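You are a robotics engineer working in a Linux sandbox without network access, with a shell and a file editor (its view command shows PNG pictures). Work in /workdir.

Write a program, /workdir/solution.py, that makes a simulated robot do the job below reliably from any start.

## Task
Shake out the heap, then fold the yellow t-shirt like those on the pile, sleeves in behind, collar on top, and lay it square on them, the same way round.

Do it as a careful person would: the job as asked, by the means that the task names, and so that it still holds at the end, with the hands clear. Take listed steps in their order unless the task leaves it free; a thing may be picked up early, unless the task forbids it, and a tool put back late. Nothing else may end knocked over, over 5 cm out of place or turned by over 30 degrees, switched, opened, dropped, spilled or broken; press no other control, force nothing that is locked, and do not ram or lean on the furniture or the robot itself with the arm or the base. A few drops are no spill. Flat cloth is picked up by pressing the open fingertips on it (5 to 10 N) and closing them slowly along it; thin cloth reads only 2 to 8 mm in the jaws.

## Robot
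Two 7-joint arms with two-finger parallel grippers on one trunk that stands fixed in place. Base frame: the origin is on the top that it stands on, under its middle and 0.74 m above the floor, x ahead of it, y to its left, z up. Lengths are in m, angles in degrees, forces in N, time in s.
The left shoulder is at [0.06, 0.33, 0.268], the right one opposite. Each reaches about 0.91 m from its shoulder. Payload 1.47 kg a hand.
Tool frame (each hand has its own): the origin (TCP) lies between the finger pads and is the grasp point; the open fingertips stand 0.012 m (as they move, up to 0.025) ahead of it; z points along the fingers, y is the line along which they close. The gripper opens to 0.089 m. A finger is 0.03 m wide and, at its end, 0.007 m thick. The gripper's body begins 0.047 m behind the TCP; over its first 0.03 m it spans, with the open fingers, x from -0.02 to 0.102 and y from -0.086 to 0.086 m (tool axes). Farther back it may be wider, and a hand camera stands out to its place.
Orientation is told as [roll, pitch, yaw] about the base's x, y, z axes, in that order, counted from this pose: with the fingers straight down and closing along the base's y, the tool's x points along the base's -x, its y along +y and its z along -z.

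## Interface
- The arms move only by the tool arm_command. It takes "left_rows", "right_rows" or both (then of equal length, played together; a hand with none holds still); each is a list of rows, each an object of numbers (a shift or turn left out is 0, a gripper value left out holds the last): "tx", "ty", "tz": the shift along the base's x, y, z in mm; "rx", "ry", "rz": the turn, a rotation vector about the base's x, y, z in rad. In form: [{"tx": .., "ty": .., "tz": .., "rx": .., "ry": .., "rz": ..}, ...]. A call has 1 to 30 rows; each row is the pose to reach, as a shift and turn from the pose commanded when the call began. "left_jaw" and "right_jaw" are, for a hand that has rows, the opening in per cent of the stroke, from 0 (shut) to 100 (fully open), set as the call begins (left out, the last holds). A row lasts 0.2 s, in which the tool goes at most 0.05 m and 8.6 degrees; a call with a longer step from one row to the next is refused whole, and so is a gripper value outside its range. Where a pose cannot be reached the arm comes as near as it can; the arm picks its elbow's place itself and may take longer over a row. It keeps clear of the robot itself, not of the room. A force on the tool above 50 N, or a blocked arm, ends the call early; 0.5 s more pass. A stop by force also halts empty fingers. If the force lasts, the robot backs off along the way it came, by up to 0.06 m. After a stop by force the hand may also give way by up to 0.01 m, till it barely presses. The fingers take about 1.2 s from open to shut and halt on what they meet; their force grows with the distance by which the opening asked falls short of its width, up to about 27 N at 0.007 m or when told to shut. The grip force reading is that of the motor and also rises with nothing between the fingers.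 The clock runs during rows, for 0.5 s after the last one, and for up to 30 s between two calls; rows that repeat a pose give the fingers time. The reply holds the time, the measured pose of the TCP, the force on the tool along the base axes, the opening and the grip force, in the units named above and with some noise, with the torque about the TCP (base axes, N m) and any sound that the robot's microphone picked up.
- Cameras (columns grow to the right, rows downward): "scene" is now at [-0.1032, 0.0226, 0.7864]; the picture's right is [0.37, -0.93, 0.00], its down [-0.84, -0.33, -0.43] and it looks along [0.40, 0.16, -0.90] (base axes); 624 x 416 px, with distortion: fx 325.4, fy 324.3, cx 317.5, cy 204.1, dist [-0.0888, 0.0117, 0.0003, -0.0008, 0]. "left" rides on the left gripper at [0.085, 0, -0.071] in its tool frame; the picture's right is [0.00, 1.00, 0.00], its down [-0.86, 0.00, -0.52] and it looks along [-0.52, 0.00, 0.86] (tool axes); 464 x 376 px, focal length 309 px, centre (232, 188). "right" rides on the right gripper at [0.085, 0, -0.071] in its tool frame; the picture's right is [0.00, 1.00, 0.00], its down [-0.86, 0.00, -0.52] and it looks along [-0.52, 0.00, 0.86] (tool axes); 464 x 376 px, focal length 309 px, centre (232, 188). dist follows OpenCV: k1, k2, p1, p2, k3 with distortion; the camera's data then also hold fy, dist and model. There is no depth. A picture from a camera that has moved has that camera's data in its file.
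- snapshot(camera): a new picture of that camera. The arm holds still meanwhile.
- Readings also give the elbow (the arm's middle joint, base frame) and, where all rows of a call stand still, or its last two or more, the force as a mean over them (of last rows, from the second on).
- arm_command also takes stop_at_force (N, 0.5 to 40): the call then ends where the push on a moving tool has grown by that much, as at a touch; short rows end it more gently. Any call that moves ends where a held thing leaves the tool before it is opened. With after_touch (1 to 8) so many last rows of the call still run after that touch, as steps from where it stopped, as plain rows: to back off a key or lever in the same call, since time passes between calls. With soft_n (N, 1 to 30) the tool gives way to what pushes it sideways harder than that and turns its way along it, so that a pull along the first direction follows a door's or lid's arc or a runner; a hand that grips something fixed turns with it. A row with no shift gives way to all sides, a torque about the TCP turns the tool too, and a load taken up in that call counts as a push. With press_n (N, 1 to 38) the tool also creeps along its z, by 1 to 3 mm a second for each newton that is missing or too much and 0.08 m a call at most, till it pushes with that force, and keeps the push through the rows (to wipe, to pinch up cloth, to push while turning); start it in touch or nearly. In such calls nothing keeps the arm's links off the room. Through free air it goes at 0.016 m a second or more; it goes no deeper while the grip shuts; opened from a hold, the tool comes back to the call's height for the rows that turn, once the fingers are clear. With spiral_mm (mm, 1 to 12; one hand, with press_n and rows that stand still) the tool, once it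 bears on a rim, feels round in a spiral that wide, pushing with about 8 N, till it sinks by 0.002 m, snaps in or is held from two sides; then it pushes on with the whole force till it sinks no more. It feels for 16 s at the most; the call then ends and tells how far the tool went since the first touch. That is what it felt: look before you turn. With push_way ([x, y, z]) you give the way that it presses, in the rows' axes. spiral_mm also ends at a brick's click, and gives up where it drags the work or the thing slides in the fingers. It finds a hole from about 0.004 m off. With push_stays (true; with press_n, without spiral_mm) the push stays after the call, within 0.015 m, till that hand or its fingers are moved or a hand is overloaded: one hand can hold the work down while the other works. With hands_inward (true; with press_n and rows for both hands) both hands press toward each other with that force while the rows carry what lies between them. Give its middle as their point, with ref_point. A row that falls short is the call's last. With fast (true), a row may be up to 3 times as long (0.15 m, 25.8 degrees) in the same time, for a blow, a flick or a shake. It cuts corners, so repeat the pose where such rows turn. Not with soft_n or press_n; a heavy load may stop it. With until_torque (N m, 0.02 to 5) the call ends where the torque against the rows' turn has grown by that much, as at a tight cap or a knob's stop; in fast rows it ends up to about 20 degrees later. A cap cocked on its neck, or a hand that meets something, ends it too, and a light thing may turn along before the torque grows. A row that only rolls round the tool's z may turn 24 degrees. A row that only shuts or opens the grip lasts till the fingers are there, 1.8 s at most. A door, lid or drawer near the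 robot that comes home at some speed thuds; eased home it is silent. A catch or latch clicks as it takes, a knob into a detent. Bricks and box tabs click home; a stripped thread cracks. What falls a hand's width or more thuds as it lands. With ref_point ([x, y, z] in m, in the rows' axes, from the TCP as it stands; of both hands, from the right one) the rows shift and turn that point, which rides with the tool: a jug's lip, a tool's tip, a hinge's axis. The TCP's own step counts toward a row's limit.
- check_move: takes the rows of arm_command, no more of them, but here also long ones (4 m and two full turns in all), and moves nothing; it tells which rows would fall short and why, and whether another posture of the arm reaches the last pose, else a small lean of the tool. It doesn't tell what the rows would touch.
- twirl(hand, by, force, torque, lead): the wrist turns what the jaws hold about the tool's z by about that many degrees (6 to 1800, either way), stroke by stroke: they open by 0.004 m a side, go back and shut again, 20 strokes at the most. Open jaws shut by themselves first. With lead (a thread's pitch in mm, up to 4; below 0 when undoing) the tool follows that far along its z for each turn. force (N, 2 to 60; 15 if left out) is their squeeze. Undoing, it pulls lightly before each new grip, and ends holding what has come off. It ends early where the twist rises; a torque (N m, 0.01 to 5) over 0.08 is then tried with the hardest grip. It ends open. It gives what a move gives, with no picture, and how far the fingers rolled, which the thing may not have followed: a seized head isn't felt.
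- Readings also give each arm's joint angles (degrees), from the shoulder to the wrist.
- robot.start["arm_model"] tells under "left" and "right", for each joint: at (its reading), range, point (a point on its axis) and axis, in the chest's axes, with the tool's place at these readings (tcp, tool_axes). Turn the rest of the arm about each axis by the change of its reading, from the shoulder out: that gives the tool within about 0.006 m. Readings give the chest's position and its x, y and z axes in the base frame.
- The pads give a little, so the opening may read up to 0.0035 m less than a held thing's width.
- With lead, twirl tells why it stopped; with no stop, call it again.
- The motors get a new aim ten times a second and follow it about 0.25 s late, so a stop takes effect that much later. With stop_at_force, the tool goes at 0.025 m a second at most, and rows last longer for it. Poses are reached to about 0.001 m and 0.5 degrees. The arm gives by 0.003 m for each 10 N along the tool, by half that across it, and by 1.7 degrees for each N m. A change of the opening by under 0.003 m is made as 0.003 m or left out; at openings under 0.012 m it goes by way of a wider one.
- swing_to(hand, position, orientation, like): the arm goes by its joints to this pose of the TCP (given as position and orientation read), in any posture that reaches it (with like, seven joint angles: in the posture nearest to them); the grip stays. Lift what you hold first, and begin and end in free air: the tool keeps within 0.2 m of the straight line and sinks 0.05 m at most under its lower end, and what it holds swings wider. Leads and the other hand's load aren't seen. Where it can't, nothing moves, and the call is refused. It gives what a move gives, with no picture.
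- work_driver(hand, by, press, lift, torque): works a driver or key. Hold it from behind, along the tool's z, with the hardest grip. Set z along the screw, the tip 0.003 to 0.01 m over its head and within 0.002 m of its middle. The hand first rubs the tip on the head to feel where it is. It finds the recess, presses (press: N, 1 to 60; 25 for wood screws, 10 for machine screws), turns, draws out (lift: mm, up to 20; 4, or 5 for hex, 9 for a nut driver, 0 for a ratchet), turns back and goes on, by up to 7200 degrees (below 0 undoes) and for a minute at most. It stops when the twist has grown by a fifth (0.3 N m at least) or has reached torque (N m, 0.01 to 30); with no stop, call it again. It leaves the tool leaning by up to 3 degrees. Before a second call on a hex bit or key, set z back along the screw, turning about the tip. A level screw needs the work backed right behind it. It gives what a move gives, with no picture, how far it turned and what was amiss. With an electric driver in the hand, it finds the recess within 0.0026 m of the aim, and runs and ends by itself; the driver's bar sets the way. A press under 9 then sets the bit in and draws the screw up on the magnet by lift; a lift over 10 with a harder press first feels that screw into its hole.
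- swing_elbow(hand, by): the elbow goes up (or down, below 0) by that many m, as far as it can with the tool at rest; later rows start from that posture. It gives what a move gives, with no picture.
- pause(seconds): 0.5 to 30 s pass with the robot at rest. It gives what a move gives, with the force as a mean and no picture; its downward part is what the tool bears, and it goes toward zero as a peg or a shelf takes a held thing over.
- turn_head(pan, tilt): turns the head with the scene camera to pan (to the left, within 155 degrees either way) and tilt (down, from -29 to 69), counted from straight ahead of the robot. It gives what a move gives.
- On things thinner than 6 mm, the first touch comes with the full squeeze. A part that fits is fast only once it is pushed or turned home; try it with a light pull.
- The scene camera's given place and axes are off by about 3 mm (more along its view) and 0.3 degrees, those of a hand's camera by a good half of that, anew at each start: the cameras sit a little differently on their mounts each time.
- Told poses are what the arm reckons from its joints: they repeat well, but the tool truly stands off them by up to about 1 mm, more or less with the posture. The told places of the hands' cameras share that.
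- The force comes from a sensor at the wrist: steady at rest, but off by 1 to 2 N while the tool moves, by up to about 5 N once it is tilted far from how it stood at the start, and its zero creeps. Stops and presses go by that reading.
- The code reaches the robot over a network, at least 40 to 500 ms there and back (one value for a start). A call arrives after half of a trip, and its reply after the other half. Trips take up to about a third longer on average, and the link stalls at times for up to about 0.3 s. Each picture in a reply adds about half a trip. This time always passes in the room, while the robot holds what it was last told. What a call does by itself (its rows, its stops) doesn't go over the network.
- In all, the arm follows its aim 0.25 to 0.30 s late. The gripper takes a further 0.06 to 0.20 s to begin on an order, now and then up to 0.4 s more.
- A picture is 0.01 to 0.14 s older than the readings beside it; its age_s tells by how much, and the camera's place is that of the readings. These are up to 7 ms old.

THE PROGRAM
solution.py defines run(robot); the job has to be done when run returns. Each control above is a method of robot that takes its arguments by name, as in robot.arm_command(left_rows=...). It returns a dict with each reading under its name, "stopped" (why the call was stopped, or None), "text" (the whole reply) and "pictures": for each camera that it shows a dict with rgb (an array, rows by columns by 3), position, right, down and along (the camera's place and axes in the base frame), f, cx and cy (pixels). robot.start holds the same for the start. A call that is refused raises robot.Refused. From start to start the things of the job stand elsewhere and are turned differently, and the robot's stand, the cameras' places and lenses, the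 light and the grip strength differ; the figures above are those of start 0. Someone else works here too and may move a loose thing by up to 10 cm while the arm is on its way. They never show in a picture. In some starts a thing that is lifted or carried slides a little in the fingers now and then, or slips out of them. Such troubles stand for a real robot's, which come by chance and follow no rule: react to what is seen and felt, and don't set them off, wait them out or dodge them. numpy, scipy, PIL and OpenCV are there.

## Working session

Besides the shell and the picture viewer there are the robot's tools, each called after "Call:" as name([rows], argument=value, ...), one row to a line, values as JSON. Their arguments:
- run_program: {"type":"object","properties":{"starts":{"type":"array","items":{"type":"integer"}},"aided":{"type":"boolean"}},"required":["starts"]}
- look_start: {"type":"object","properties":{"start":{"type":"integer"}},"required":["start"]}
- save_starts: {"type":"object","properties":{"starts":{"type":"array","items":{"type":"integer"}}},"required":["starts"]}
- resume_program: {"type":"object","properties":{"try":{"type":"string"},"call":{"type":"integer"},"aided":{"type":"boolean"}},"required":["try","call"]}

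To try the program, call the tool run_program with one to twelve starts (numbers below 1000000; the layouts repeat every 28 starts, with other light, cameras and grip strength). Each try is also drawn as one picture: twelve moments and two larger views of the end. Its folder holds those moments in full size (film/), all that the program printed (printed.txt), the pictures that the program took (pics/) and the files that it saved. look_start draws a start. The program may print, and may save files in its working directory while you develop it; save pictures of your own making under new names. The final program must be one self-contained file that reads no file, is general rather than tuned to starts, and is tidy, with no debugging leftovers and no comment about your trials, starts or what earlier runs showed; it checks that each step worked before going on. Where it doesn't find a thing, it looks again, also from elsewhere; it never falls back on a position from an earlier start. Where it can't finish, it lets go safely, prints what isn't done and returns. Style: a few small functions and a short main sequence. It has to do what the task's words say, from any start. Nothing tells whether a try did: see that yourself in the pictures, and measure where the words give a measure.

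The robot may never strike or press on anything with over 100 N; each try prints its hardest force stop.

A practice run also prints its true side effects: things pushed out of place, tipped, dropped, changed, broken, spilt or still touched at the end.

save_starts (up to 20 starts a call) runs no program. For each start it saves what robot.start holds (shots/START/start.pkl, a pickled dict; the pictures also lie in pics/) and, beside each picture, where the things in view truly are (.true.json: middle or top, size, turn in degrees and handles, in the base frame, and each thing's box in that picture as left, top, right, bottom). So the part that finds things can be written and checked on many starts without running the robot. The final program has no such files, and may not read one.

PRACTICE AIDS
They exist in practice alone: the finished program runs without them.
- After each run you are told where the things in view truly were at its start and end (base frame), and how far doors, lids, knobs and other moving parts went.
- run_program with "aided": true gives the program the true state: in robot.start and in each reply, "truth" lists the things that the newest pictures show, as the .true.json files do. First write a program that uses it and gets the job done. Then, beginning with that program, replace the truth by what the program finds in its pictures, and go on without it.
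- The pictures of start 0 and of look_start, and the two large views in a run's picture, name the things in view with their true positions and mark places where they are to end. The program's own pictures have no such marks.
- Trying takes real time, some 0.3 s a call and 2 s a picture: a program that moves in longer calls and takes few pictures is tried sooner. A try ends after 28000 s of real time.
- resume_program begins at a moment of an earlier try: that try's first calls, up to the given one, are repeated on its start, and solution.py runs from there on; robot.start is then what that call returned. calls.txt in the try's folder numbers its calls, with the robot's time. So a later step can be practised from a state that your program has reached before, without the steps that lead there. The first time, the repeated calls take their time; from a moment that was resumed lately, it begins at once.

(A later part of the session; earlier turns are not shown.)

View /workdir/tmp/a.png

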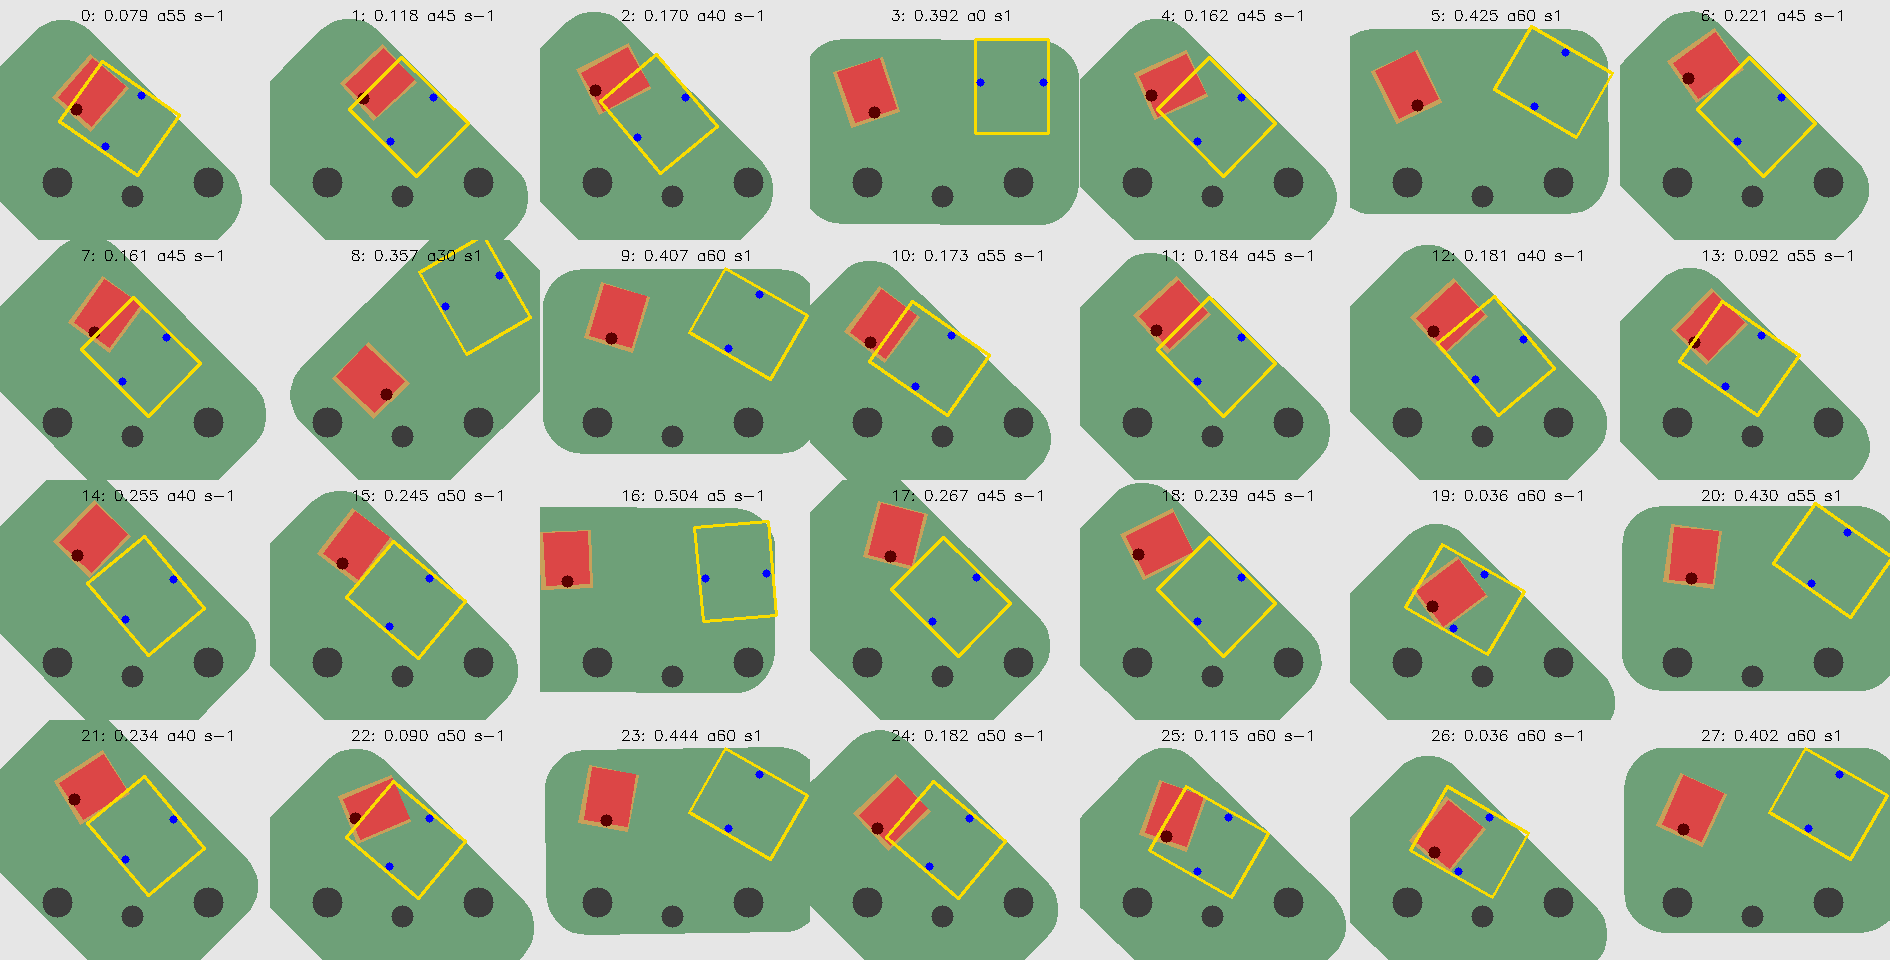

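```bash
cd /workdir; ls; ls src tmp; wc -l src/*; cat tmp/build.sh; cat src/a_base.py src/b_arms.py
```

```text
__pycache__
pics
runs
shots
solution.py
src
start0
tmp
src:
a_base.py
b_arms.py
c_see.py
d_steps.py
exp.py
harness.py
res.py

tmp:
a.png
b.png
build.sh
col.py
counter
draw_lay.py
exp.py
fake.py
fit_table.py
geo.py
layouts.json
lib0.py
lib1.py
lib2.py
looks.py
m.py
m0.png
m18.png
m27.png
m9.png
mont.py
o0.png
o16.png
outl.py
p0.png
p1.png
p2.png
t_feas.py
t_flat.py
t_pile.py
t_plan.py
  100 src/a_base.py
  161 src/b_arms.py
  179 src/c_see.py
  267 src/d_steps.py
   38 src/exp.py
   56 src/harness.py
   16 src/res.py
  817 total
#!/bin/bash
# usage: build.sh exp|dev|final
cd /workdir
case $1 in
 exp) cat src/{a_base,b_arms,c_see,d_steps,harness,exp}.py > solution.py;;
 dev) cat src/{a_base,b_arms,c_see,d_steps,e_main,harness,devrun}.py > solution.py;;
 final) cat src/{a_base,b_arms,c_see,d_steps,e_main}.py > solution.py;;
esac
cat src/{a_base,b_arms,c_see,d_steps}.py > tmp/m.py; [ -f src/e_main.py ] && cat src/e_main.py >> tmp/m.py
python3 -m py_compile solution.py && wc -l solution.py
"""Shake out a t-shirt, fold it like those on the pile and lay it square on them.

Every step is one two-handed hold: pinch the cloth at two spots, let it hang, lay it down.
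Held by its corners the shirt is spread face up; held across its middle it falls in half;
held along one side crease that side drops behind, and the other side is turned under as the
shirt is laid on the pile.

Lengths are in m and angles in degrees. A pose on the table is (x, y, angle); points given
in a pose's frame are (along, across). A chart is an array over GRID, seen from above.
"""
import cv2
import numpy as np
from scipy.spatial.transform import Rotation

HANDS = ("left", "right")
SIDE = {"left": 1, "right": -1}
SHOULDER = {hand: np.array([0.06, 0.33 * SIDE[hand], 0.268]) for hand in HANDS}
TIP = 0.024                     # fingertips ahead of the TCP
CAMERA = np.array([0.085, 0, -0.071 - TIP])     # hand camera from the fingertips, tool axes
CAMERA_TILT = 31
HOVER = 0.16                    # fingertip height that clears everything on the table
OPENING = 50                    # per cent of the stroke, for a pinch
RIDGE = 0.022                   # cloth that a pinch draws up from either side

LENGTH, WIDTH, AREA = 0.44, 0.32, 0.148         # the shirt, spread flat
PILE_LENGTH, PILE_WIDTH, PILE_TOP = 0.229, 0.189, 0.05

CELL = 0.002
XS, YS = np.arange(-0.2, 0.95, CELL), np.arange(-0.65, 0.75, CELL)
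GRID = np.stack(np.meshgrid(XS, YS, indexing="ij"), axis=-1)


class Setback(Exception):
    """A step did not work."""


# ---------------------------------------------------------------- geometry

def unit(angle):
    return np.array([np.cos(np.radians(angle)), np.sin(np.radians(angle))])


def azimuth(vector):
    return float(np.degrees(np.arctan2(vector[1], vector[0])))


def wrap(angle):
    return (angle + 180) % 360 - 180


def length(vectors):
    return np.linalg.norm(vectors, axis=-1)


def axes(angle):
    return np.array([unit(angle), unit(angle + 90)])


def place(pose, points):
    """From the pose's frame to the base frame."""
    return np.asarray(points) @ axes(pose[2]) + pose[:2]


def local(pose, points):
    """From the base frame to the pose's frame."""
    return (np.asarray(points) - pose[:2]) @ axes(pose[2]).T


def lattice(along, across):
    return np.stack(np.meshgrid(along, across, indexing="ij"), axis=-1)


def at(chart, points):
    """The chart's values at these points."""
    cells = np.rint((np.asarray(points) - GRID[0, 0]) / CELL).astype(int)
    return chart[np.clip(cells[..., 0], 0, len(XS) - 1), np.clip(cells[..., 1], 0, len(YS) - 1)]


def blur(chart, sigma):
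    return cv2.GaussianBlur(chart.astype(np.float32), (0, 0), sigma / CELL)


def depth_inside(mask):
    """Distance from the mask's border, negative outside."""
    inner, outer = (cv2.distanceTransform(m.astype(np.uint8), cv2.DIST_L2, 5) for m in (mask, ~mask))
    return (inner - outer) * CELL


def cheapest_pose(terms, centre, radius, step, angles, angle_cost=lambda angle: 0):
    """The pose with the least cost, and that cost; each term is (chart, points), taken as a mean."""
    shifts = np.arange(-radius, radius + step / 2, step)
    origins = lattice(shifts, shifts).reshape(-1, 1, 2) + centre
    best, least = None, np.inf
    for angle in angles:
        cost = angle_cost(angle) + sum(at(chart, origins + np.reshape(points, (-1, 2)) @ axes(angle)).mean(axis=1)
                                       for chart, points in terms)
        if cost.min() < least:
            best, least = np.array([*origins[cost.argmin(), 0], angle]), float(cost.min())
    return best, least


# ---------------------------------------------------------------- moving

def wrist_span(hand, tip, lean):
    """How far from the shoulder the wrist has to be for this fingertip place and lean."""
    tilt = np.radians(length(lean))
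    pointing = np.array([*unit(azimuth(lean)) * np.sin(tilt), -np.cos(tilt)])
    arm = tip - (TIP + 0.247) * pointing - SHOULDER[hand]
    along = arm @ pointing
    return np.hypot(along, length(arm - along * pointing) - 0.076)


def reachable_lean(hand, tip, lean):
    """The wished lean, changed as far as a very near or very far place demands."""
    radial = (tip - SHOULDER[hand])[:2]
    outward = radial / length(radial)
    if length(radial) < 0.23:
        return lean - outward * max(0, lean @ outward + (0.23 - length(radial)) * 300)
    for share in np.linspace(0, 1, 101):
        changed = lean + (85 * outward - lean) * share
        if wrist_span(hand, tip, changed) <= 0.615:
            break
    return changed


def lean_rotation(lean):
    return Rotation.from_rotvec([lean[1], -lean[0], 0], degrees=True)


def tool_rotation(turn, lean):
    return lean_rotation(lean) * Rotation.from_euler("xz", [180, turn], degrees=True)


def tool_pose(hand, way):
    rotation = tool_rotation(way[3], reachable_lean(hand, way[:3], way[4:]))
    return way[:3] - rotation.apply([0, 0, TIP]), rotation


def wrist_turn(hand, point, turn):
    """How far the camera's side is turned from pointing away from the arm's foot."""
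    return wrap(turn - azimuth(point[:2] - SHOULDER[hand][:2]))


class Arms:
    """Moves the hands along way points: fingertip x, y, z, the side that the hand's camera
    is on (an azimuth), and the lean of the fingers toward x and y."""

    TOLD_ZERO = Rotation.from_euler("y", 180, degrees=True)

    def __init__(self, robot):
        self.robot, self.reading, self.pose, self.way = robot, robot.start, {}, {}
        self.sync(HANDS)

    def sync(self, hands):
        """Go on from where the hands truly are."""
        for hand in hands:
            position = np.array(self.reading[hand + "_position"], float)
            rotation = Rotation.from_euler("xyz", self.reading[hand + "_orientation"], degrees=True) * self.TOLD_ZERO
            pointing = rotation.apply([0, 0, 1])
            lean = unit(azimuth(pointing)) * np.degrees(np.arccos(np.clip(-pointing[2], -1, 1)))
            turn = azimuth((lean_rotation(lean).inv() * rotation).apply([1, 0, 0]))
            self.pose[hand] = position, rotation
            self.way[hand] = np.array([*position + TIP * pointing, turn, *lean])

    def holds(self, hand):
        return 0.001 < self.reading[hand + "_finger_gap"] < 0.03

    def pair(self):
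        """The middle between the fingertips, the azimuth from right to left, and their distance."""
        left, right = (self.way[hand][:3] for hand in HANDS)
        return (left + right) / 2, 90 + wrap(azimuth(left - right) - 90), length((left - right)[:2])

    def rows(self, hand, ways):
        position, rotation = self.pose[hand]
        poses = [tool_pose(hand, np.array(way, float)) for way in ways]
        steps = [[*(p - position) * 1000, *(r * rotation.inv()).as_rotvec()] for p, r in poses]
        return [dict(zip(("tx", "ty", "tz", "rx", "ry", "rz"), map(float, step))) for step in steps]

    def can_reach(self, hand, way):
        return "fall short" not in self.robot.check_move(**{hand + "_rows": self.rows(hand, [way])})["text"]

    def play(self, ways, jaw=None, **options):
        """One row for each way point."""
        for first in range(0, len(next(iter(ways.values()))), 30):
            call = dict(options)
            for hand, points in ways.items():
                call[hand + "_rows"] = self.rows(hand, points[first:first + 30])
                if jaw is not None:
                    call[hand + "_jaw"] = jaw
                self.way[hand] = np.array(points[first:first + 30][-1])
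                self.pose[hand] = tool_pose(hand, self.way[hand])
            self.reading = self.robot.arm_command(**call)
            missed = max(length(self.reading[hand + "_position"] - self.pose[hand][0]) for hand in ways) > 0.012
            if missed or self.reading["stopped"] or "press_n" in options or "out of reach" in self.reading["text"]:
                self.sync(ways)
                if "press_n" in options or ("stop_at_force" in options and self.reading["stopped"]):
                    return
                raise Setback("a move of the arms fell short")

    def move(self, paths, step=0.042, **options):
        """Straight from way point to way point, the hands in step; what a point leaves out is kept."""
        rows, last = {hand: [] for hand in paths}, {hand: self.way[hand] for hand in paths}
        shares = np.linspace(0, 1, 31)
        for points in zip(*(np.atleast_2d(path) for path in paths.values())):
            goal = {hand: np.array([*point, *last[hand][len(point):]]) for hand, point in zip(paths, points)}
            effort = np.full(30, 1e-6)
            for hand in paths:
                poses = [tool_pose(hand, last[hand] + (goal[hand] - last[hand]) * share) for share in shares]
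                effort = np.maximum(effort, [max(length(p - q) / step, np.degrees((r * s.inv()).magnitude()) / 6.5)
                                             for (p, r), (q, s) in zip(poses, poses[1:])])
            total = np.r_[0, np.cumsum(effort)]
            for share in np.interp(np.linspace(0, total[-1], int(np.ceil(total[-1])) + 1)[1:], total, shares):
                for hand in paths:
                    rows[hand].append(last[hand] + (goal[hand] - last[hand]) * share)
            last = goal
        self.play(rows, **options)

    def shift(self, hands, by, **options):
        self.move({hand: self.way[hand][:3] + by for hand in hands}, **options)

    def stay(self, hands, rows, **options):
        self.play({hand: [self.way[hand]] * rows for hand in hands}, **options)

    def carry(self, path, span=None, floor=None, **options):
        """Both hands as a pair through (x, y, z, azimuth of their line[, lean x, lean y]), above the floor chart."""
        middle, line, now = self.pair()
        paths, last = {hand: [] for hand in HANDS}, np.array([*middle, line, 0, 0])
        for point in path:
            goal = np.array([*point, 0, 0][:6], float)
            for p in np.linspace(last, goal, int(abs(goal[3] - last[3]) / 15) + 2)[1:]:
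                for hand in HANDS:
                    tip = p[:2] + SIDE[hand] * unit(p[3]) * (span or now) / 2
                    height = p[2] if floor is None else max(p[2], at(floor, tip))
                    paths[hand].append([*tip, height, self.way[hand][3] + p[3] - line, *p[4:]])
            last = goal
        self.move(paths, **options)

    def swing(self, hand, way):
        """Take an empty hand through free air to the way point, elbow up; False if there is no way."""
        position, rotation = tool_pose(hand, np.array(way, float))
        bearing = azimuth(position - SHOULDER[hand])
        like = [-SIDE[hand] * bearing, 0, 0, 100, 0, 80, SIDE[hand] * wrist_turn(hand, position, way[3])]
        orientation = (rotation * self.TOLD_ZERO).as_euler("xyz", degrees=True)
        try:
            self.reading = self.robot.swing_to(hand=hand, position=position.tolist(),
                                               orientation=orientation.tolist(), like=list(map(float, like)))
        except self.robot.Refused:
            return False
        self.sync([hand])
        return length(self.pose[hand][0] - position) < 0.01

    def park(self, hands=HANDS):
        """Out of the scene camera's view of the table, with open fingers."""
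        for hand in hands:
            rest = np.array([0.18, 0.68 * SIDE[hand], 0.3])
            if length(self.way[hand][:3] - rest) > 0.02:
                self.swing(hand, [*rest, 70 * SIDE[hand], 0, 0])

    def picture(self, camera):
        return self.robot.snapshot(camera=camera)["pictures"][camera]
```

```bash
cd /workdir; cat src/c_see.py
```

```text
# ---------------------------------------------------------------- seeing

def outline(*half):
    """A closed outline, symmetric about its frame's first axis, from one half of its corners."""
    return [*half, *[(along, -across) for along, across in reversed(half)], half[0]]


PILE_OUTLINE = [outline((-0.106, 0.08), (-0.09, 0.087), (0.088, 0.09), (0.111, 0.05), (0.102, 0.02))]
SHOULDERS = [(-0.05, 0.137), (0, 0.053), (-0.013, 0), (0, -0.053), (-0.05, -0.137)]
HEM_OUTLINE = [[(0.13, -WIDTH / 2), (0, -WIDTH / 2), (0, WIDTH / 2), (0.13, WIDTH / 2)]]
FLAT_OUTLINE = [np.add(SHOULDERS, (LENGTH / 2, 0)),
                [(0, -WIDTH / 2), (0.01 - LENGTH / 2, -WIDTH / 2), (0.01 - LENGTH / 2, WIDTH / 2), (0, WIDTH / 2)]]


def from_above(picture, heights, points=GRID):
    """The picture's colours at these points of a surface; black where it doesn't show them."""
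    rays = np.dstack([points, np.broadcast_to(heights, points.shape[:2])]) - picture["position"]
    ahead = np.maximum(rays @ picture["along"], 1e-3)
    x, y = rays @ picture["right"] / ahead, rays @ picture["down"] / ahead
    k1, k2, p1, p2, k3 = picture.get("dist", np.zeros(5))
    r = np.minimum(x * x + y * y, 3)
    radial = 1 + k1 * r + k2 * r ** 2 + k3 * r ** 3
    column = picture["cx"] + picture["f"] * (x * radial + 2 * p1 * x * y + p2 * (r + 2 * x * x))
    row = picture["cy"] + picture.get("fy", picture["f"]) * (y * radial + p1 * (r + 2 * y * y) + 2 * p2 * x * y)
    return cv2.remap(picture["rgb"].astype(np.float32), column.astype(np.float32), row.astype(np.float32),
                     cv2.INTER_LINEAR)


def tidy(mask):
    disc = cv2.getStructuringElement(cv2.MORPH_ELLIPSE, (5, 5))
    closed = cv2.morphologyEx(cv2.morphologyEx(mask.astype(np.uint8), cv2.MORPH_OPEN, disc), cv2.MORPH_CLOSE, disc)
    return closed > 0


def contour_of(mask):
    """The outer border of the mask's largest piece, as cells."""
    contours = cv2.findContours(mask.astype(np.uint8), cv2.RETR_EXTERNAL, cv2.CHAIN_APPROX_NONE)[0]
    return max(contours, key=cv2.contourArea) if contours else np.zeros((1, 1, 2), np.int32)


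def filled(contour):
    return cv2.fillPoly(np.zeros(GRID.shape[:2], np.uint8), [contour], 1) > 0


def centre_of(mask):
    return GRID[mask].mean(axis=0)


def area_of(mask):
    return mask.sum() * CELL ** 2


def is_green(view):
    red, green, blue = np.moveaxis(view, -1, 0)
    return tidy((green > 1.12 * red) & (green > 1.05 * blue) & (green > 30))


def is_red(view):
    red, green, blue = np.moveaxis(view, -1, 0)
    return tidy((green < 0.6 * red) & (green - blue < 0.3 * (red - blue)) & (blue < 0.65 * red) & (red > 60))


def is_yellow(view, region):
    """The shirt's colour, told from the duller, browner board by the yellowest cloth in the region."""
    red, green, blue = np.moveaxis(view + 1, -1, 0)
    hue = (green - blue) / np.maximum(red - blue, 1)
    rough = region & (blue < 0.5 * red) & (hue > 0.55) & (hue < 1.0) & (red > 35)
    if not rough.any():
        return rough
    purity = hue - 0.5 * blue / red
    return tidy(rough & (purity > np.percentile(purity[rough], 60) - 0.11))


def is_shown(view):
    """Neither outside the picture nor behind the black fingers."""
    return cv2.erode((view.max(axis=-1) > 45).astype(np.uint8), np.ones((5, 5))) > 0


def fit_outline(mask, lines, centre, radius, angles, known=True):
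    """The pose at which the mask's border best follows the lines (drawn clockwise), and the share that does."""
    inner, outer = [], []
    for line in lines:
        for start, end in zip(np.array(line), np.array(line[1:])):
            inward = unit(azimuth(end - start) - 90)
            for point in np.linspace(start, end, int(length(end - start) / 0.015) + 3)[1:-1]:
                inner += [point + inward * gap for gap in (0.004, 0.012, 0.025)]
                outer += [point - inward * gap for gap in (0.004, 0.012, 0.025)]
    chart = blur(np.where(known, mask - 0.5, 0), 0.003)
    terms = [(-chart, inner), (chart, outer)]
    pose, _ = cheapest_pose(terms, centre, radius, 0.008, angles)
    pose, cost = cheapest_pose(terms, pose[:2], 0.008, 0.001, pose[2] + np.arange(-4, 4.1, 0.5))
    return pose, -cost


def close_picture(arms, spot, height):
    """A hand camera's picture from straight above the spot, or None if no hand gets there."""
    for hand in sorted(HANDS, key=lambda hand: abs(length(spot - SHOULDER[hand][:2]) - 0.45)):
        bearing = azimuth(spot - SHOULDER[hand][:2])
        for turn in bearing + np.array([0, -40, 40]):
            lean = unit(turn) * CAMERA_TILT
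            tip = np.array([*spot - unit(turn) * 0.07 * height, height]) - tool_rotation(turn, lean).apply(CAMERA)
            if arms.swing(hand, [*tip, turn, *lean]):
                if arms.reading[hand + "_finger_gap"] < 0.085:
                    arms.stay([hand], 1, jaw=100)
                picture = arms.picture(hand)
                arms.park([hand])
                return picture
    return None


class Site:
    """The table and the pile, and what it costs to lay cloth, hold a hand or pinch at each place."""

    def __init__(self, arms):
        self.arms = arms
        arms.park()
        for pan, tilt in ((10, 64), (35, 55), (-25, 55)):
            arms.robot.turn_head(pan=pan, tilt=tilt)
            scene = arms.picture("scene")
            green = is_green(from_above(scene, 0))
            self.table = filled(cv2.convexHull(contour_of(green)))
            if self.find_pile(scene):
                return
        raise Setback("the pile was not found")

    def pile_in(self, picture):
        view = from_above(picture, PILE_TOP - 0.005)
        red = filled(contour_of(is_red(view) & self.table))
        if area_of(red) < 0.02:
            return None
        pose, match = fit_outline(red, PILE_OUTLINE, centre_of(red), 0.024, np.arange(0, 360, 4))
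        return pose if match > 0.7 else None

    def find_pile(self, scene):
        """Fix the pile's pose, whose angle points to the collars, from a scene picture and a close one."""
        rough = self.pile_in(scene)
        if rough is None:
            return False
        close = close_picture(self.arms, rough[:2], 0.42)
        exact = self.pile_in(close) if close else None
        self.pile = rough if exact is None else exact
        self.draw_charts()
        return True

    def draw_charts(self):
        on_pile = (np.abs(local(self.pile, GRID)) < (PILE_LENGTH / 2, PILE_WIDTH / 2)).all(axis=-1)
        self.from_pile, self.from_edge = -depth_inside(on_pile), depth_inside(self.table)
        self.drape = PILE_TOP * np.clip(1 - self.from_pile / 0.05, 0, 1)
        self.floor = 0.01 + (PILE_TOP + 0.005) * np.clip(1 - (self.from_pile - 0.035) / 0.03, 0, 1)
        from_post = length(GRID - (0.01, 0))
        from_foot = {hand: length(GRID - SHOULDER[hand][:2]) for hand in HANDS}
        on_robot = (from_post < 0.08) | (np.minimum(*from_foot.values()) < 0.085)
        self.off_table = blur(~self.table, 0.01)
        self.cloth_cost = blur(1.0 * (self.from_pile < 0.02) + 10.0 * on_robot, 0.01) + 3 * self.off_table
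        self.awkward = ((self.from_pile > -0.025) & (self.from_pile < 0.035)) | (self.from_edge < 0.02)
        ground = blur(self.awkward + 0.1 * on_pile, 0.012)
        self.hand_cost, self.pinch_cost = {}, {}
        for hand, other in zip(HANDS, reversed(HANDS)):
            cramped = (np.maximum(0.27 - from_foot[hand], 0) + np.maximum(0.28 - from_foot[other], 0)
                       + np.maximum(0.185 - from_post, 0))
            self.hand_cost[hand] = (cramped / 0.08) ** 2 + (np.maximum(from_foot[hand] - 0.55, 0) / 0.35) ** 2
            self.pinch_cost[hand] = ground + 2 * self.hand_cost[hand]

    def look(self):
        """Where the shirt lies, as a mask, and the picture that shows it best."""
        self.arms.park()
        near_table = self.from_edge > -0.02
        picture = self.arms.picture("scene")
        shirt = filled(contour_of(is_yellow(from_above(picture, self.drape + 0.005), near_table)))
        if area_of(shirt) < 0.005:
            raise Setback("the shirt is not to be seen on the table")
        close = close_picture(self.arms, centre_of(shirt), 0.45 if area_of(shirt) < 0.06 else 0.54)
        if close:
            view = from_above(close, self.drape + 0.005)
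            around = depth_inside(shirt) > -0.04
            shirt = filled(contour_of(np.where(is_shown(view), is_yellow(view, around), shirt)))
        return shirt, close or picture
```

```bash
cd /workdir; cat src/d_steps.py; cat src/exp.py src/harness.py
```

```text
# ---------------------------------------------------------------- holding and laying

PINCH_FORCE = 8
END_LEAN = 35
STROKE = 0.0
INSET = 0.001
CORNER_OPENING = 35
SMOOTH = True


def plan_lay(site, span, hang, senses, next_pinches, next_cost=lambda angle, sense: 0):
    """Where to lay cloth that hangs from the hands: the pose at which they end, facing away from the
    robot, and the sense in which they get there. next_pinches(sense) gives each hand's next spot."""
    plans = []
    for sense in senses:
        terms = [(site.cloth_cost, lattice(-sense * np.linspace(0, hang, 7), np.linspace(-0.19, 0.19, 7)))]
        for hand, spot in next_pinches(sense).items():
            terms.append((site.pinch_cost[hand], spot))
            terms.append((site.off_table, (0.01 * sense, SIDE[hand] * (span / 2 + 0.035))))
            terms.append((site.hand_cost[hand], lattice(-sense * np.linspace(0, hang, 4), [SIDE[hand] * span / 2])))
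        pose, cost = cheapest_pose(terms, (0.4, 0.0), 0.36, 0.01, np.arange(-70, 71, 5),
                                   lambda angle: 0.15 * (angle / 60) ** 4 + next_cost(angle, sense))
        plans.append((cost, pose, sense))
    return min(plans, key=lambda plan: plan[0])[1:]


def hover_over(arms, hand, pinch, turning, ends):
    """Bring a hand above its pinch, with the camera on the side that leaves the wrist room to turn."""
    def strain(turn):
        start, bearing = wrist_turn(hand, pinch, turn), azimuth(pinch[:2] - SHOULDER[hand][:2])
        return max(abs(start), *(abs(start + turning - azimuth(end - SHOULDER[hand][:2]) + bearing) for end in ends))

    for turn in sorted(pinch[2] + np.array([90, -90]), key=strain):
        if (strain(turn) < 175 and arms.swing(hand, [*pinch[:2], HOVER, turn, 0, 0])
                and arms.can_reach(hand, [*pinch[:2], 0.005, turn, 0, 0])):
            return
    raise Setback(f"the {hand} hand cannot get to the cloth")


def press_and_close(arms, site, spots, opening):
    """Press the open fingertips on the cloth and close them along it."""
    from_pile = np.array([at(site.from_pile, spot) for spot in spots.values()])
    arms.move({hand: [*spot, at(site.floor, spot) + 0.008] for hand, spot in spots.items()}, jaw=opening)
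    beside_pile = ((from_pile > -0.02) & (from_pile < 0.06)).any()
    arms.stay(spots, 22 if beside_pile else 7, press_n=PINCH_FORCE)
    arms.stay(spots, 4, jaw=0, press_n=PINCH_FORCE)


def take(arms, site, shirt, pinches, line, ends, opening=OPENING):
    """Pinch the cloth with both hands; they will be turned to this line and pass over these ends."""
    left, right = (pinches[hand][:2] for hand in HANDS)
    turning = line - 90 - wrap(azimuth(left - right) - 90)
    for hand in HANDS:
        offset = SIDE[hand] * unit(line) * length(left - right) / 2
        hover_over(arms, hand, pinches[hand], turning, [end + offset for end in ends])
    for hand in HANDS:
        if has_moved(site, shirt, arms.picture(hand), pinches[hand][:2]):
            raise Setback("the shirt was moved")
    spots = {hand: pinches[hand][:2] for hand in HANDS}
    for _ in range(3):
        press_and_close(arms, site, spots, opening)
        spots = {hand: spot + 0.008 * unit(azimuth(centre_of(shirt) - spot))
                 for hand, spot in spots.items() if not arms.holds(hand)}
        if not spots:
            return
        arms.shift(spots, [0, 0, 0.04], jaw=opening)
    raise Setback("the fingers did not catch the cloth")


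def has_moved(site, shirt, picture, spot):
    return False


def pull_taut(arms, most, force):
    """Draw the hands apart until the cloth between them pulls, then ease off."""
    middle, line, span = arms.pair()
    if all(map(arms.holds, HANDS)) and most > span:
        arms.carry([[*middle, line]], most, step=0.01, stop_at_force=force)
        middle, line, span = arms.pair()
        arms.carry([[*middle, line]], span - 0.008)


def shake(arms):
    swing = np.array([*unit(arms.pair()[1] - 90) * 0.03, 0, 0, 0, 0])
    strokes = (1, 1, -1, -1, 1, 1, -1, -1, 0, 0, 0)
    arms.play({hand: [arms.way[hand] + stroke * swing for stroke in strokes] for hand in HANDS}, fast=True)


def lay(arms, site, pose, sense, hang, lean=0):
    """Let the lower edge touch down and draw the hands down and away from it, to end at the pose."""
    way, line = sense * unit(pose[2]), pose[2] + 90
    arms.carry([[*pose[:2] - way * (hang + 0.02), max(arms.pair()[0][2], hang + 0.03), line]])
    path = [[*pose[:2] - way * (left + 0.02), left + 0.02, line, *-way * lean * np.clip(1.3 - left / 0.12, 0, 1)]
            for left in np.linspace(hang, 0, int(hang / 0.022))]
    arms.carry([*path, [*pose[:2], 0, line, *-way * lean]], floor=site.floor, step=0.05)


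def smooth_and_let_go(arms, site):
    """Set the fingertips down and open them along the cloth, which undoes the pinches."""
    beside_pile = any(at(site.floor, arms.way[hand][:2]) > 0.015 and at(site.from_pile, arms.way[hand][:2]) > -0.02
                      for hand in HANDS)
    arms.stay(HANDS, 24 if beside_pile else 8, press_n=4)
    outward = np.array([*unit(arms.pair()[1]) * 0.025, 0])
    arms.move({hand: arms.way[hand][:3] + SIDE[hand] * outward for hand in HANDS}, step=0.005, jaw=60, press_n=4)
    arms.move({hand: [*arms.way[hand][:2], HOVER, arms.way[hand][3], 0, 0] for hand in HANDS})


def let_go(arms, way, lean):
    arms.stay(HANDS, 1, jaw=25)
    if STROKE:
        arms.shift(HANDS, [*way * STROKE, 0], step=0.015)
    arms.shift(HANDS, [*way * np.sin(np.radians(lean)) * 0.05, 0.04], step=0.02)
    arms.move({hand: [*arms.way[hand][:2], HOVER, arms.way[hand][3], 0, 0] for hand in HANDS}, jaw=100)


# ---------------------------------------------------------------- shaking out

def pinch_at_corner(site, shirt, corner, line):
    """The pinch nearest to the corner that has both fingertips on cloth: x, y and the way they close."""
    fingers = lattice(np.array([-1, 1]) * (CORNER_OPENING * 0.00045 + 0.004), [0])
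    terms = [(np.clip(INSET + 0.002 - depth_inside(shirt), 0, 1) * 8, fingers), (length(GRID - corner), [0, 0]),
             (0.1 * (np.abs(site.from_pile) < 0.008), fingers)]
    return cheapest_pose(terms, corner, 0.05, 0.002, line + np.arange(-90, 90, 10),
                         lambda angle: 0.03 * np.sin(np.radians(angle - line)) ** 2)[0]


def by_hands(site, first, second):
    """The two spots shared out between the hands, and what that costs."""
    options = []
    for left, right in ((first, second), (second, first)):
        crossed = max(abs(wrap(azimuth(left[:2] - right[:2]) - 95)) - 60, 0) / 40
        cost = at(site.pinch_cost["left"], left[:2]) + at(site.pinch_cost["right"], right[:2]) + crossed ** 2
        options.append(({"left": left, "right": right}, float(cost)))
    return min(options, key=lambda option: option[1])


def hang_by_corners(arms, site, shirt, pinches, senses, opening):
    """Lift the shirt by two corners, shake it and lay it down again."""
    take(arms, site, shirt, pinches, 90, [np.array([0.35, 0.0])], opening)
    middle, line, span = arms.pair()
    stage = cheapest_pose([(site.cloth_cost + length(GRID - (0.33, 0)) * 10, [0, 0])], (0.33, 0), 0.15, 0.01, [0])[0]
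    arms.carry([[*middle[:2], 0.12, line], [*stage[:2], 0.46, np.clip(line, 70, 110)]])
    pull_taut(arms, 0.6, 2.0)
    shake(arms)
    span = arms.pair()[2]
    if span < 0.37:
        hang, next_at, across = LENGTH - 0.02, LENGTH / 2 - 0.025, WIDTH / 2 - 0.02
    else:
        hang, next_at, across, senses = 0.28, 0.28, WIDTH / 2 - 0.03, (1, -1)
    pose, sense = plan_lay(site, span, hang, senses,
                           lambda sense: {hand: (-sense * next_at, SIDE[hand] * across) for hand in HANDS})
    lay(arms, site, pose, sense, hang)
    smooth_and_let_go(arms, site) if SMOOTH else let_go(arms, sense * unit(pose[2]), 0)
    return pose, sense, span


def find_flat(site, shirt):
    """The pose of the shirt's middle, pointing to the collar, if it lies spread out."""
    fits = [fit_outline(shirt, [np.multiply(line, (scale, 0.96)) for line in FLAT_OUTLINE], centre_of(shirt), 0.064,
                        np.arange(0, 360, 6), site.table) for scale in (0.85, 0.92, 0.99)]
    pose, match = max(fits, key=lambda fit: fit[1])
    return pose if match > 0.55 and area_of(shirt) > 0.68 * AREA else None


def find_hem(site, shirt):
    """The hem's two corners, if it lies straight."""
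    pose, match = fit_outline(shirt, HEM_OUTLINE, centre_of(shirt), 0.28, np.arange(0, 360, 4), site.table)
    return place(pose, [(0, -WIDTH / 2), (0, WIDTH / 2)]) if match > 0.6 else None


# ---------------------------------------------------------------- folding

COLLAR_HALF = 0.228
CREASE = PILE_WIDTH / 2 - 0.003


def extent(shirt, pose, axis, low, high):
    """From where to where the shirt reaches along one axis of the pose, within a band of the other."""
    points = local(pose, GRID[shirt])
    band = points[(points[:, 1 - axis] > low) & (points[:, 1 - axis] < high), axis]
    if not len(band):
        raise Setback("the shirt is not where it was laid")
    return band.min(), band.max()


def collar_hand(site):
    """The hand that can best hold the collar's end while the shirt is laid across the pile."""
    def cost(hand):
        line = site.pile[2] - 90 + 90 * SIDE[hand]
        ends = {h: place(site.pile, (0.085 if h == hand else -0.1, -PILE_WIDTH / 2)) for h in HANDS}
        reach = max(length(ends[h] - SHOULDER[h][:2]) for h in HANDS)
        return (wrap(line - 90) / 100) ** 4 + (max(reach - 0.7, 0) / 0.14) ** 2
    return min(HANDS, key=cost)


def middle_pinches(site, shirt, flat):
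    """A pinch at each side edge on the line that parts the collar's half from the hem's."""
    top = extent(shirt, flat, 0, -0.08, 0.08)[1]
    pinches = []
    for side in (1, -1):
        hem = extent(shirt, flat, 0, side * 0.11 - 0.01, side * 0.11 + 0.01)[0]
        along = np.linspace(top, hem, 100)
        heights = at(site.drape, place(flat, lattice(along, [side * 0.13])[:, 0]))
        walked = np.r_[0, np.cumsum(np.hypot(np.diff(along), np.diff(heights)))]
        middle = np.interp(COLLAR_HALF + (walked[-1] - LENGTH) / 3, walked, along)
        edge = extent(shirt, flat, 1, middle - 0.04, middle - 0.015)[(side + 1) // 2]
        pinches.append(np.array([*place(flat, (middle, edge - side * 0.019)), flat[2]]))
    return pinches


def fold_in_half(arms, site, shirt, flat):
    """Lift the shirt by its middle and lay it down with the collar's half on top; gives the fold's pose."""
    pinches, _ = by_hands(site, *middle_pinches(site, shirt, flat))
    line = azimuth(pinches["left"][:2] - pinches["right"][:2])
    sense = -int(np.sign(unit(line - 90) @ unit(flat[2])))
    hang, first = COLLAR_HALF - RIDGE, collar_hand(site)

    def next_pinches(sense):
        return {hand: (-sense * (hang - 0.045 if hand == first else -0.005), -sense * CREASE) for hand in HANDS}

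    def next_cost(angle, sense):
        return (wrap(angle + 90 * sense + 90 * SIDE[first] - 90) / 85) ** 6

    pose, _ = plan_lay(site, WIDTH - 0.04, hang, [sense], next_pinches, next_cost)
    take(arms, site, shirt, pinches, pose[2] + 90, [pose[:2], place(pose, (-sense * hang, 0))])
    middle, line, span = arms.pair()
    arms.carry([[*middle[:2], hang + 0.08, line]], step=0.03)
    pull_taut(arms, WIDTH, 1.5)
    lay(arms, site, pose, sense, hang, END_LEAN)
    let_go(arms, sense * unit(pose[2]), END_LEAN)
    return np.array([*place(pose, (sense * RIDGE, 0)), pose[2] + 90 + 90 * sense])


def find_half(site, shirt, laid):
    """The pose of the middle of the fold, pointing to the collar, and the length of the half."""
    lines = [[(0.04, -WIDTH / 2), (0, -WIDTH / 2), (0, WIDTH / 2), (0.04, WIDTH / 2)],
             np.add(SHOULDERS[1:-1], (COLLAR_HALF, 0))]
    pose, match = fit_outline(shirt, lines, laid[:2], 0.04, laid[2] + np.arange(-16, 17, 4), site.table)
    top = extent(shirt, pose, 0, -0.08, 0.08)[1]
    if match < 0.4 or abs(top - COLLAR_HALF) > 0.04:
        raise Setback("the shirt did not fall in half")
    return pose, top


def fold_onto_pile(arms, site, shirt, half, top):
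    """Lift the half by one side crease, turn the other side under on the pile and lay the rest over it."""
    first = collar_hand(site)
    fold = extent(shirt, half, 0, CREASE - 0.02, CREASE + 0.02)[0]
    along = {hand: top - 0.045 if hand == first else fold + 0.013 for hand in HANDS}
    pinches = {hand: np.array([*place(half, (along[hand], CREASE)), half[2] + 90]) for hand in HANDS}
    line = 90 + wrap(site.pile[2] + 90 * SIDE[first] - 180)
    offset = np.mean(list(along.values())) - (top + fold) / 2
    far, panel, hang = -PILE_WIDTH / 2, PILE_WIDTH - RIDGE, 0.34 - RIDGE

    def over(across, height, lean=0):
        return [*place(site.pile, (offset, across)), PILE_TOP + height, line, *unit(site.pile[2] - 90) * lean]

    take(arms, site, shirt, pinches, line, [np.array(over(across, 0)[:2]) for across in (far, -far)])
    middle, start_line, span = arms.pair()
    arms.carry([[*middle[:2] - unit(half[2] + 90) * 0.06, 0.2, start_line],
                [*middle[:2] - unit(half[2] + 90) * 0.08, hang + 0.09, start_line]], step=0.03)
    arms.carry([over(far + hang - panel + 0.02, hang + 0.03)])
    arms.carry([over(far, panel), over(far + panel - 0.02, 0.028, END_LEAN), over(far + panel, 0.018, END_LEAN)],
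               step=0.02)
    let_go(arms, unit(site.pile[2] + 90), END_LEAN)


def main(robot):
    global PINCH_FORCE, END_LEAN, STROKE, INSET, CORNER_OPENING, SMOOTH
    v = ORDER.index(START) if START in ORDER else 0
    END_LEAN, STROKE = [(35, 0), (0, 0.035), (20, 0.03)][v % 3]
    INSET, CORNER_OPENING, SMOOTH = [(0.001, 35, True), (0.001, 50, True), (0.005, 35, False), (-0.003, 35, True)][v % 4]
    log("variant", END_LEAN, STROKE, INSET, CORNER_OPENING, SMOOTH)
    arms = Arms(robot); site = Site(arms); red = truth("folded red t-shirt")
    log("pile", rnd(site.pile), red["centre"], red["yaw"] + 90)
    shirt, pic = site.look()
    oc = np.array(truth()["own_corners"])[:, :2]; sl, sr = oc[2], oc[3]
    l = azimuth(sl - sr); u, n = unit(l), unit(l - 90)
    pinches = {"right": np.array([*sr + 0.03 * n - 0.002 * u, l]), "left": np.array([*sl + 0.005 * u - 0.012 * n, l])}
    if at(site.from_pile, pinches["left"][:2]) < 0.045: pinches["left"] = np.array([*sl - 0.008 * u - 0.012 * n, l + 90])
    hang_by_corners(arms, site, shirt, pinches, (1,), 50)
    shirt, pic = site.look()
    hem = find_hem(site, shirt); oc = np.array(truth()["own_corners"])[:2, :2]
    if hem is None or min(length(hem - oc).max(), length(hem[::-1] - oc).max()) > 0.04: log("HEM BY TRUTH"); hem = oc
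    spots, cost = by_hands(site, *hem); l = azimuth(spots["left"] - spots["right"])
    hang_by_corners(arms, site, shirt, {h: pinch_at_corner(site, shirt, spots[h], l) for h in HANDS}, (1,), CORNER_OPENING)
    shirt, pic = site.look()
    flat = find_flat(site, shirt)
    t = truth(); hem = np.array(t["own_corners"])[:2, :2].mean(0); neck = np.array(t["neck"][:2])
    if flat is None or abs(wrap(flat[2] - azimuth(neck - hem))) > 20:
        log("FLAT BY TRUTH"); flat = np.array([*(hem + neck) / 2, azimuth(neck - hem)])
    laid = fold_in_half(arms, site, shirt, flat)
    shirt, pic = site.look()
    half, top = find_half(site, shirt, laid)
    fold_onto_pile(arms, site, shirt, half, top)
    site.look()

ORDER = [0, 1, 2, 19, 26, 17, 8, 3, 18, 24, 20, 13]
def run(robot):
    global SPY
    SPY = Spy(robot)
    try: main(SPY)
    except (Setback, robot.Refused) as e:
        log(traceback.format_exc()); print("aborted", repr(e))

# ================================================================ practice harness
import os, time, pickle, traceback
LOG = open("log.txt", "w"); T0 = time.time(); START = int(os.getcwd().split("start")[-1]) if "start" in os.getcwd() else 0
class Spy:
    def __init__(s, r): s.r = r; s.start = r.start; s.Refused = r.Refused; s.t = 0; s.truth = r.start.get("truth"); s.n = 0
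    def __getattr__(s, name):
        def call(**k):
            s.n += 1
            try: rep = getattr(s.r, name)(**k)
            except s.r.Refused as e:
                log("REFUSED", name, k if name == "swing_to" else "", e); raise
            s.t = rep.get("time_s", s.t)
            if name == "snapshot" and rep.get("truth"): s.truth = rep["truth"]
            extra = [l for l in rep["text"].splitlines() if not l.startswith(("time_s", "left_", "right_", "chest", "head", "left joints", "right joints", "truth", "every row", "taken"))]
            if extra and name != "snapshot": log("  TEXT", name, str(extra)[:300])
            return rep
        return call
SPY = None
def log(*a): print("[%d %.0f r%.0f]" % (SPY.n, SPY.t, time.time() - T0), *a, file=LOG, flush=True)
def rnd(v):
    if isinstance(v, dict): return {k: rnd(x) for k, x in v.items()}
    if isinstance(v, (list, tuple)): return [rnd(x) for x in v]
    if isinstance(v, (np.ndarray, float, np.floating)): return np.round(np.asarray(v, float), 3).tolist() if np.size(v) < 30 else "..."
    return v
def state(arms, tag):
    L = arms.reading
    log(tag, *["%s %s gap=%.4f gf=%.0f F=%s q=%s |" % (h[0], rnd(arms.way[h]), L[h + "_finger_gap"], L[h + "_grip_force"], L[h + "_wrist_force"], np.round(L[h + "_joint angles"]).astype(int).tolist()) for h in HANDS])
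def truth(name="yellow t-shirt"):
    for t in SPY.truth or []:
        if t["name"] == name: return t
def traced(name, result=True, arms_state=False):
    f = globals()[name]
    def g(*a, **k):
        if name.endswith("let_go"): state(a[0], "before let_go")
        r = f(*a, **k)
        if arms_state: state(a[0], name)
        if result: log(name, "->", rnd(r))
        return r
    globals()[name] = g
for n in ("plan_lay", "find_flat", "find_hem", "find_half", "fit_outline", "middle_pinches", "collar_hand", "hang_by_corners", "by_hands", "pinch_at_corner", "has_moved", "shows_front", "faults", "choose_corners"):
    if n in globals() and n not in ("by_hands",): traced(n)
for n in ("press_and_close", "pull_taut", "let_go", "smooth_and_let_go"): traced(n, False, not n.endswith("let_go"))
LOOKS = []
_look = Site.look
def look(site, *a, **k):
    shirt, pic = _look(site, *a, **k); t = truth()
    log("LOOK", len(LOOKS), "area %.2f" % (area_of(shirt) / AREA), {k: t[k] for k in ("top_z", "own_corners", "neck", "lies_open")} if t else "")
    LOOKS.append(dict(shirt=np.packbits(shirt), picture={k: v for k, v in pic.items()}, truth=SPY.truth, pile=site.pile, table=np.packbits(site.table), call=SPY.n, pinches=None))
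    pickle.dump(LOOKS, open("looks.pkl", "wb"))
    return shirt, pic
Site.look = look
_take = take
def take(arms, site, shirt, pinches, *a, **k):
    log("TAKE", rnd(pinches), rnd(a)); LOOKS[-1]["pinches"] = pinches; pickle.dump(LOOKS, open("looks.pkl", "wb"))
    return _take(arms, site, shirt, pinches, *a, **k)
```

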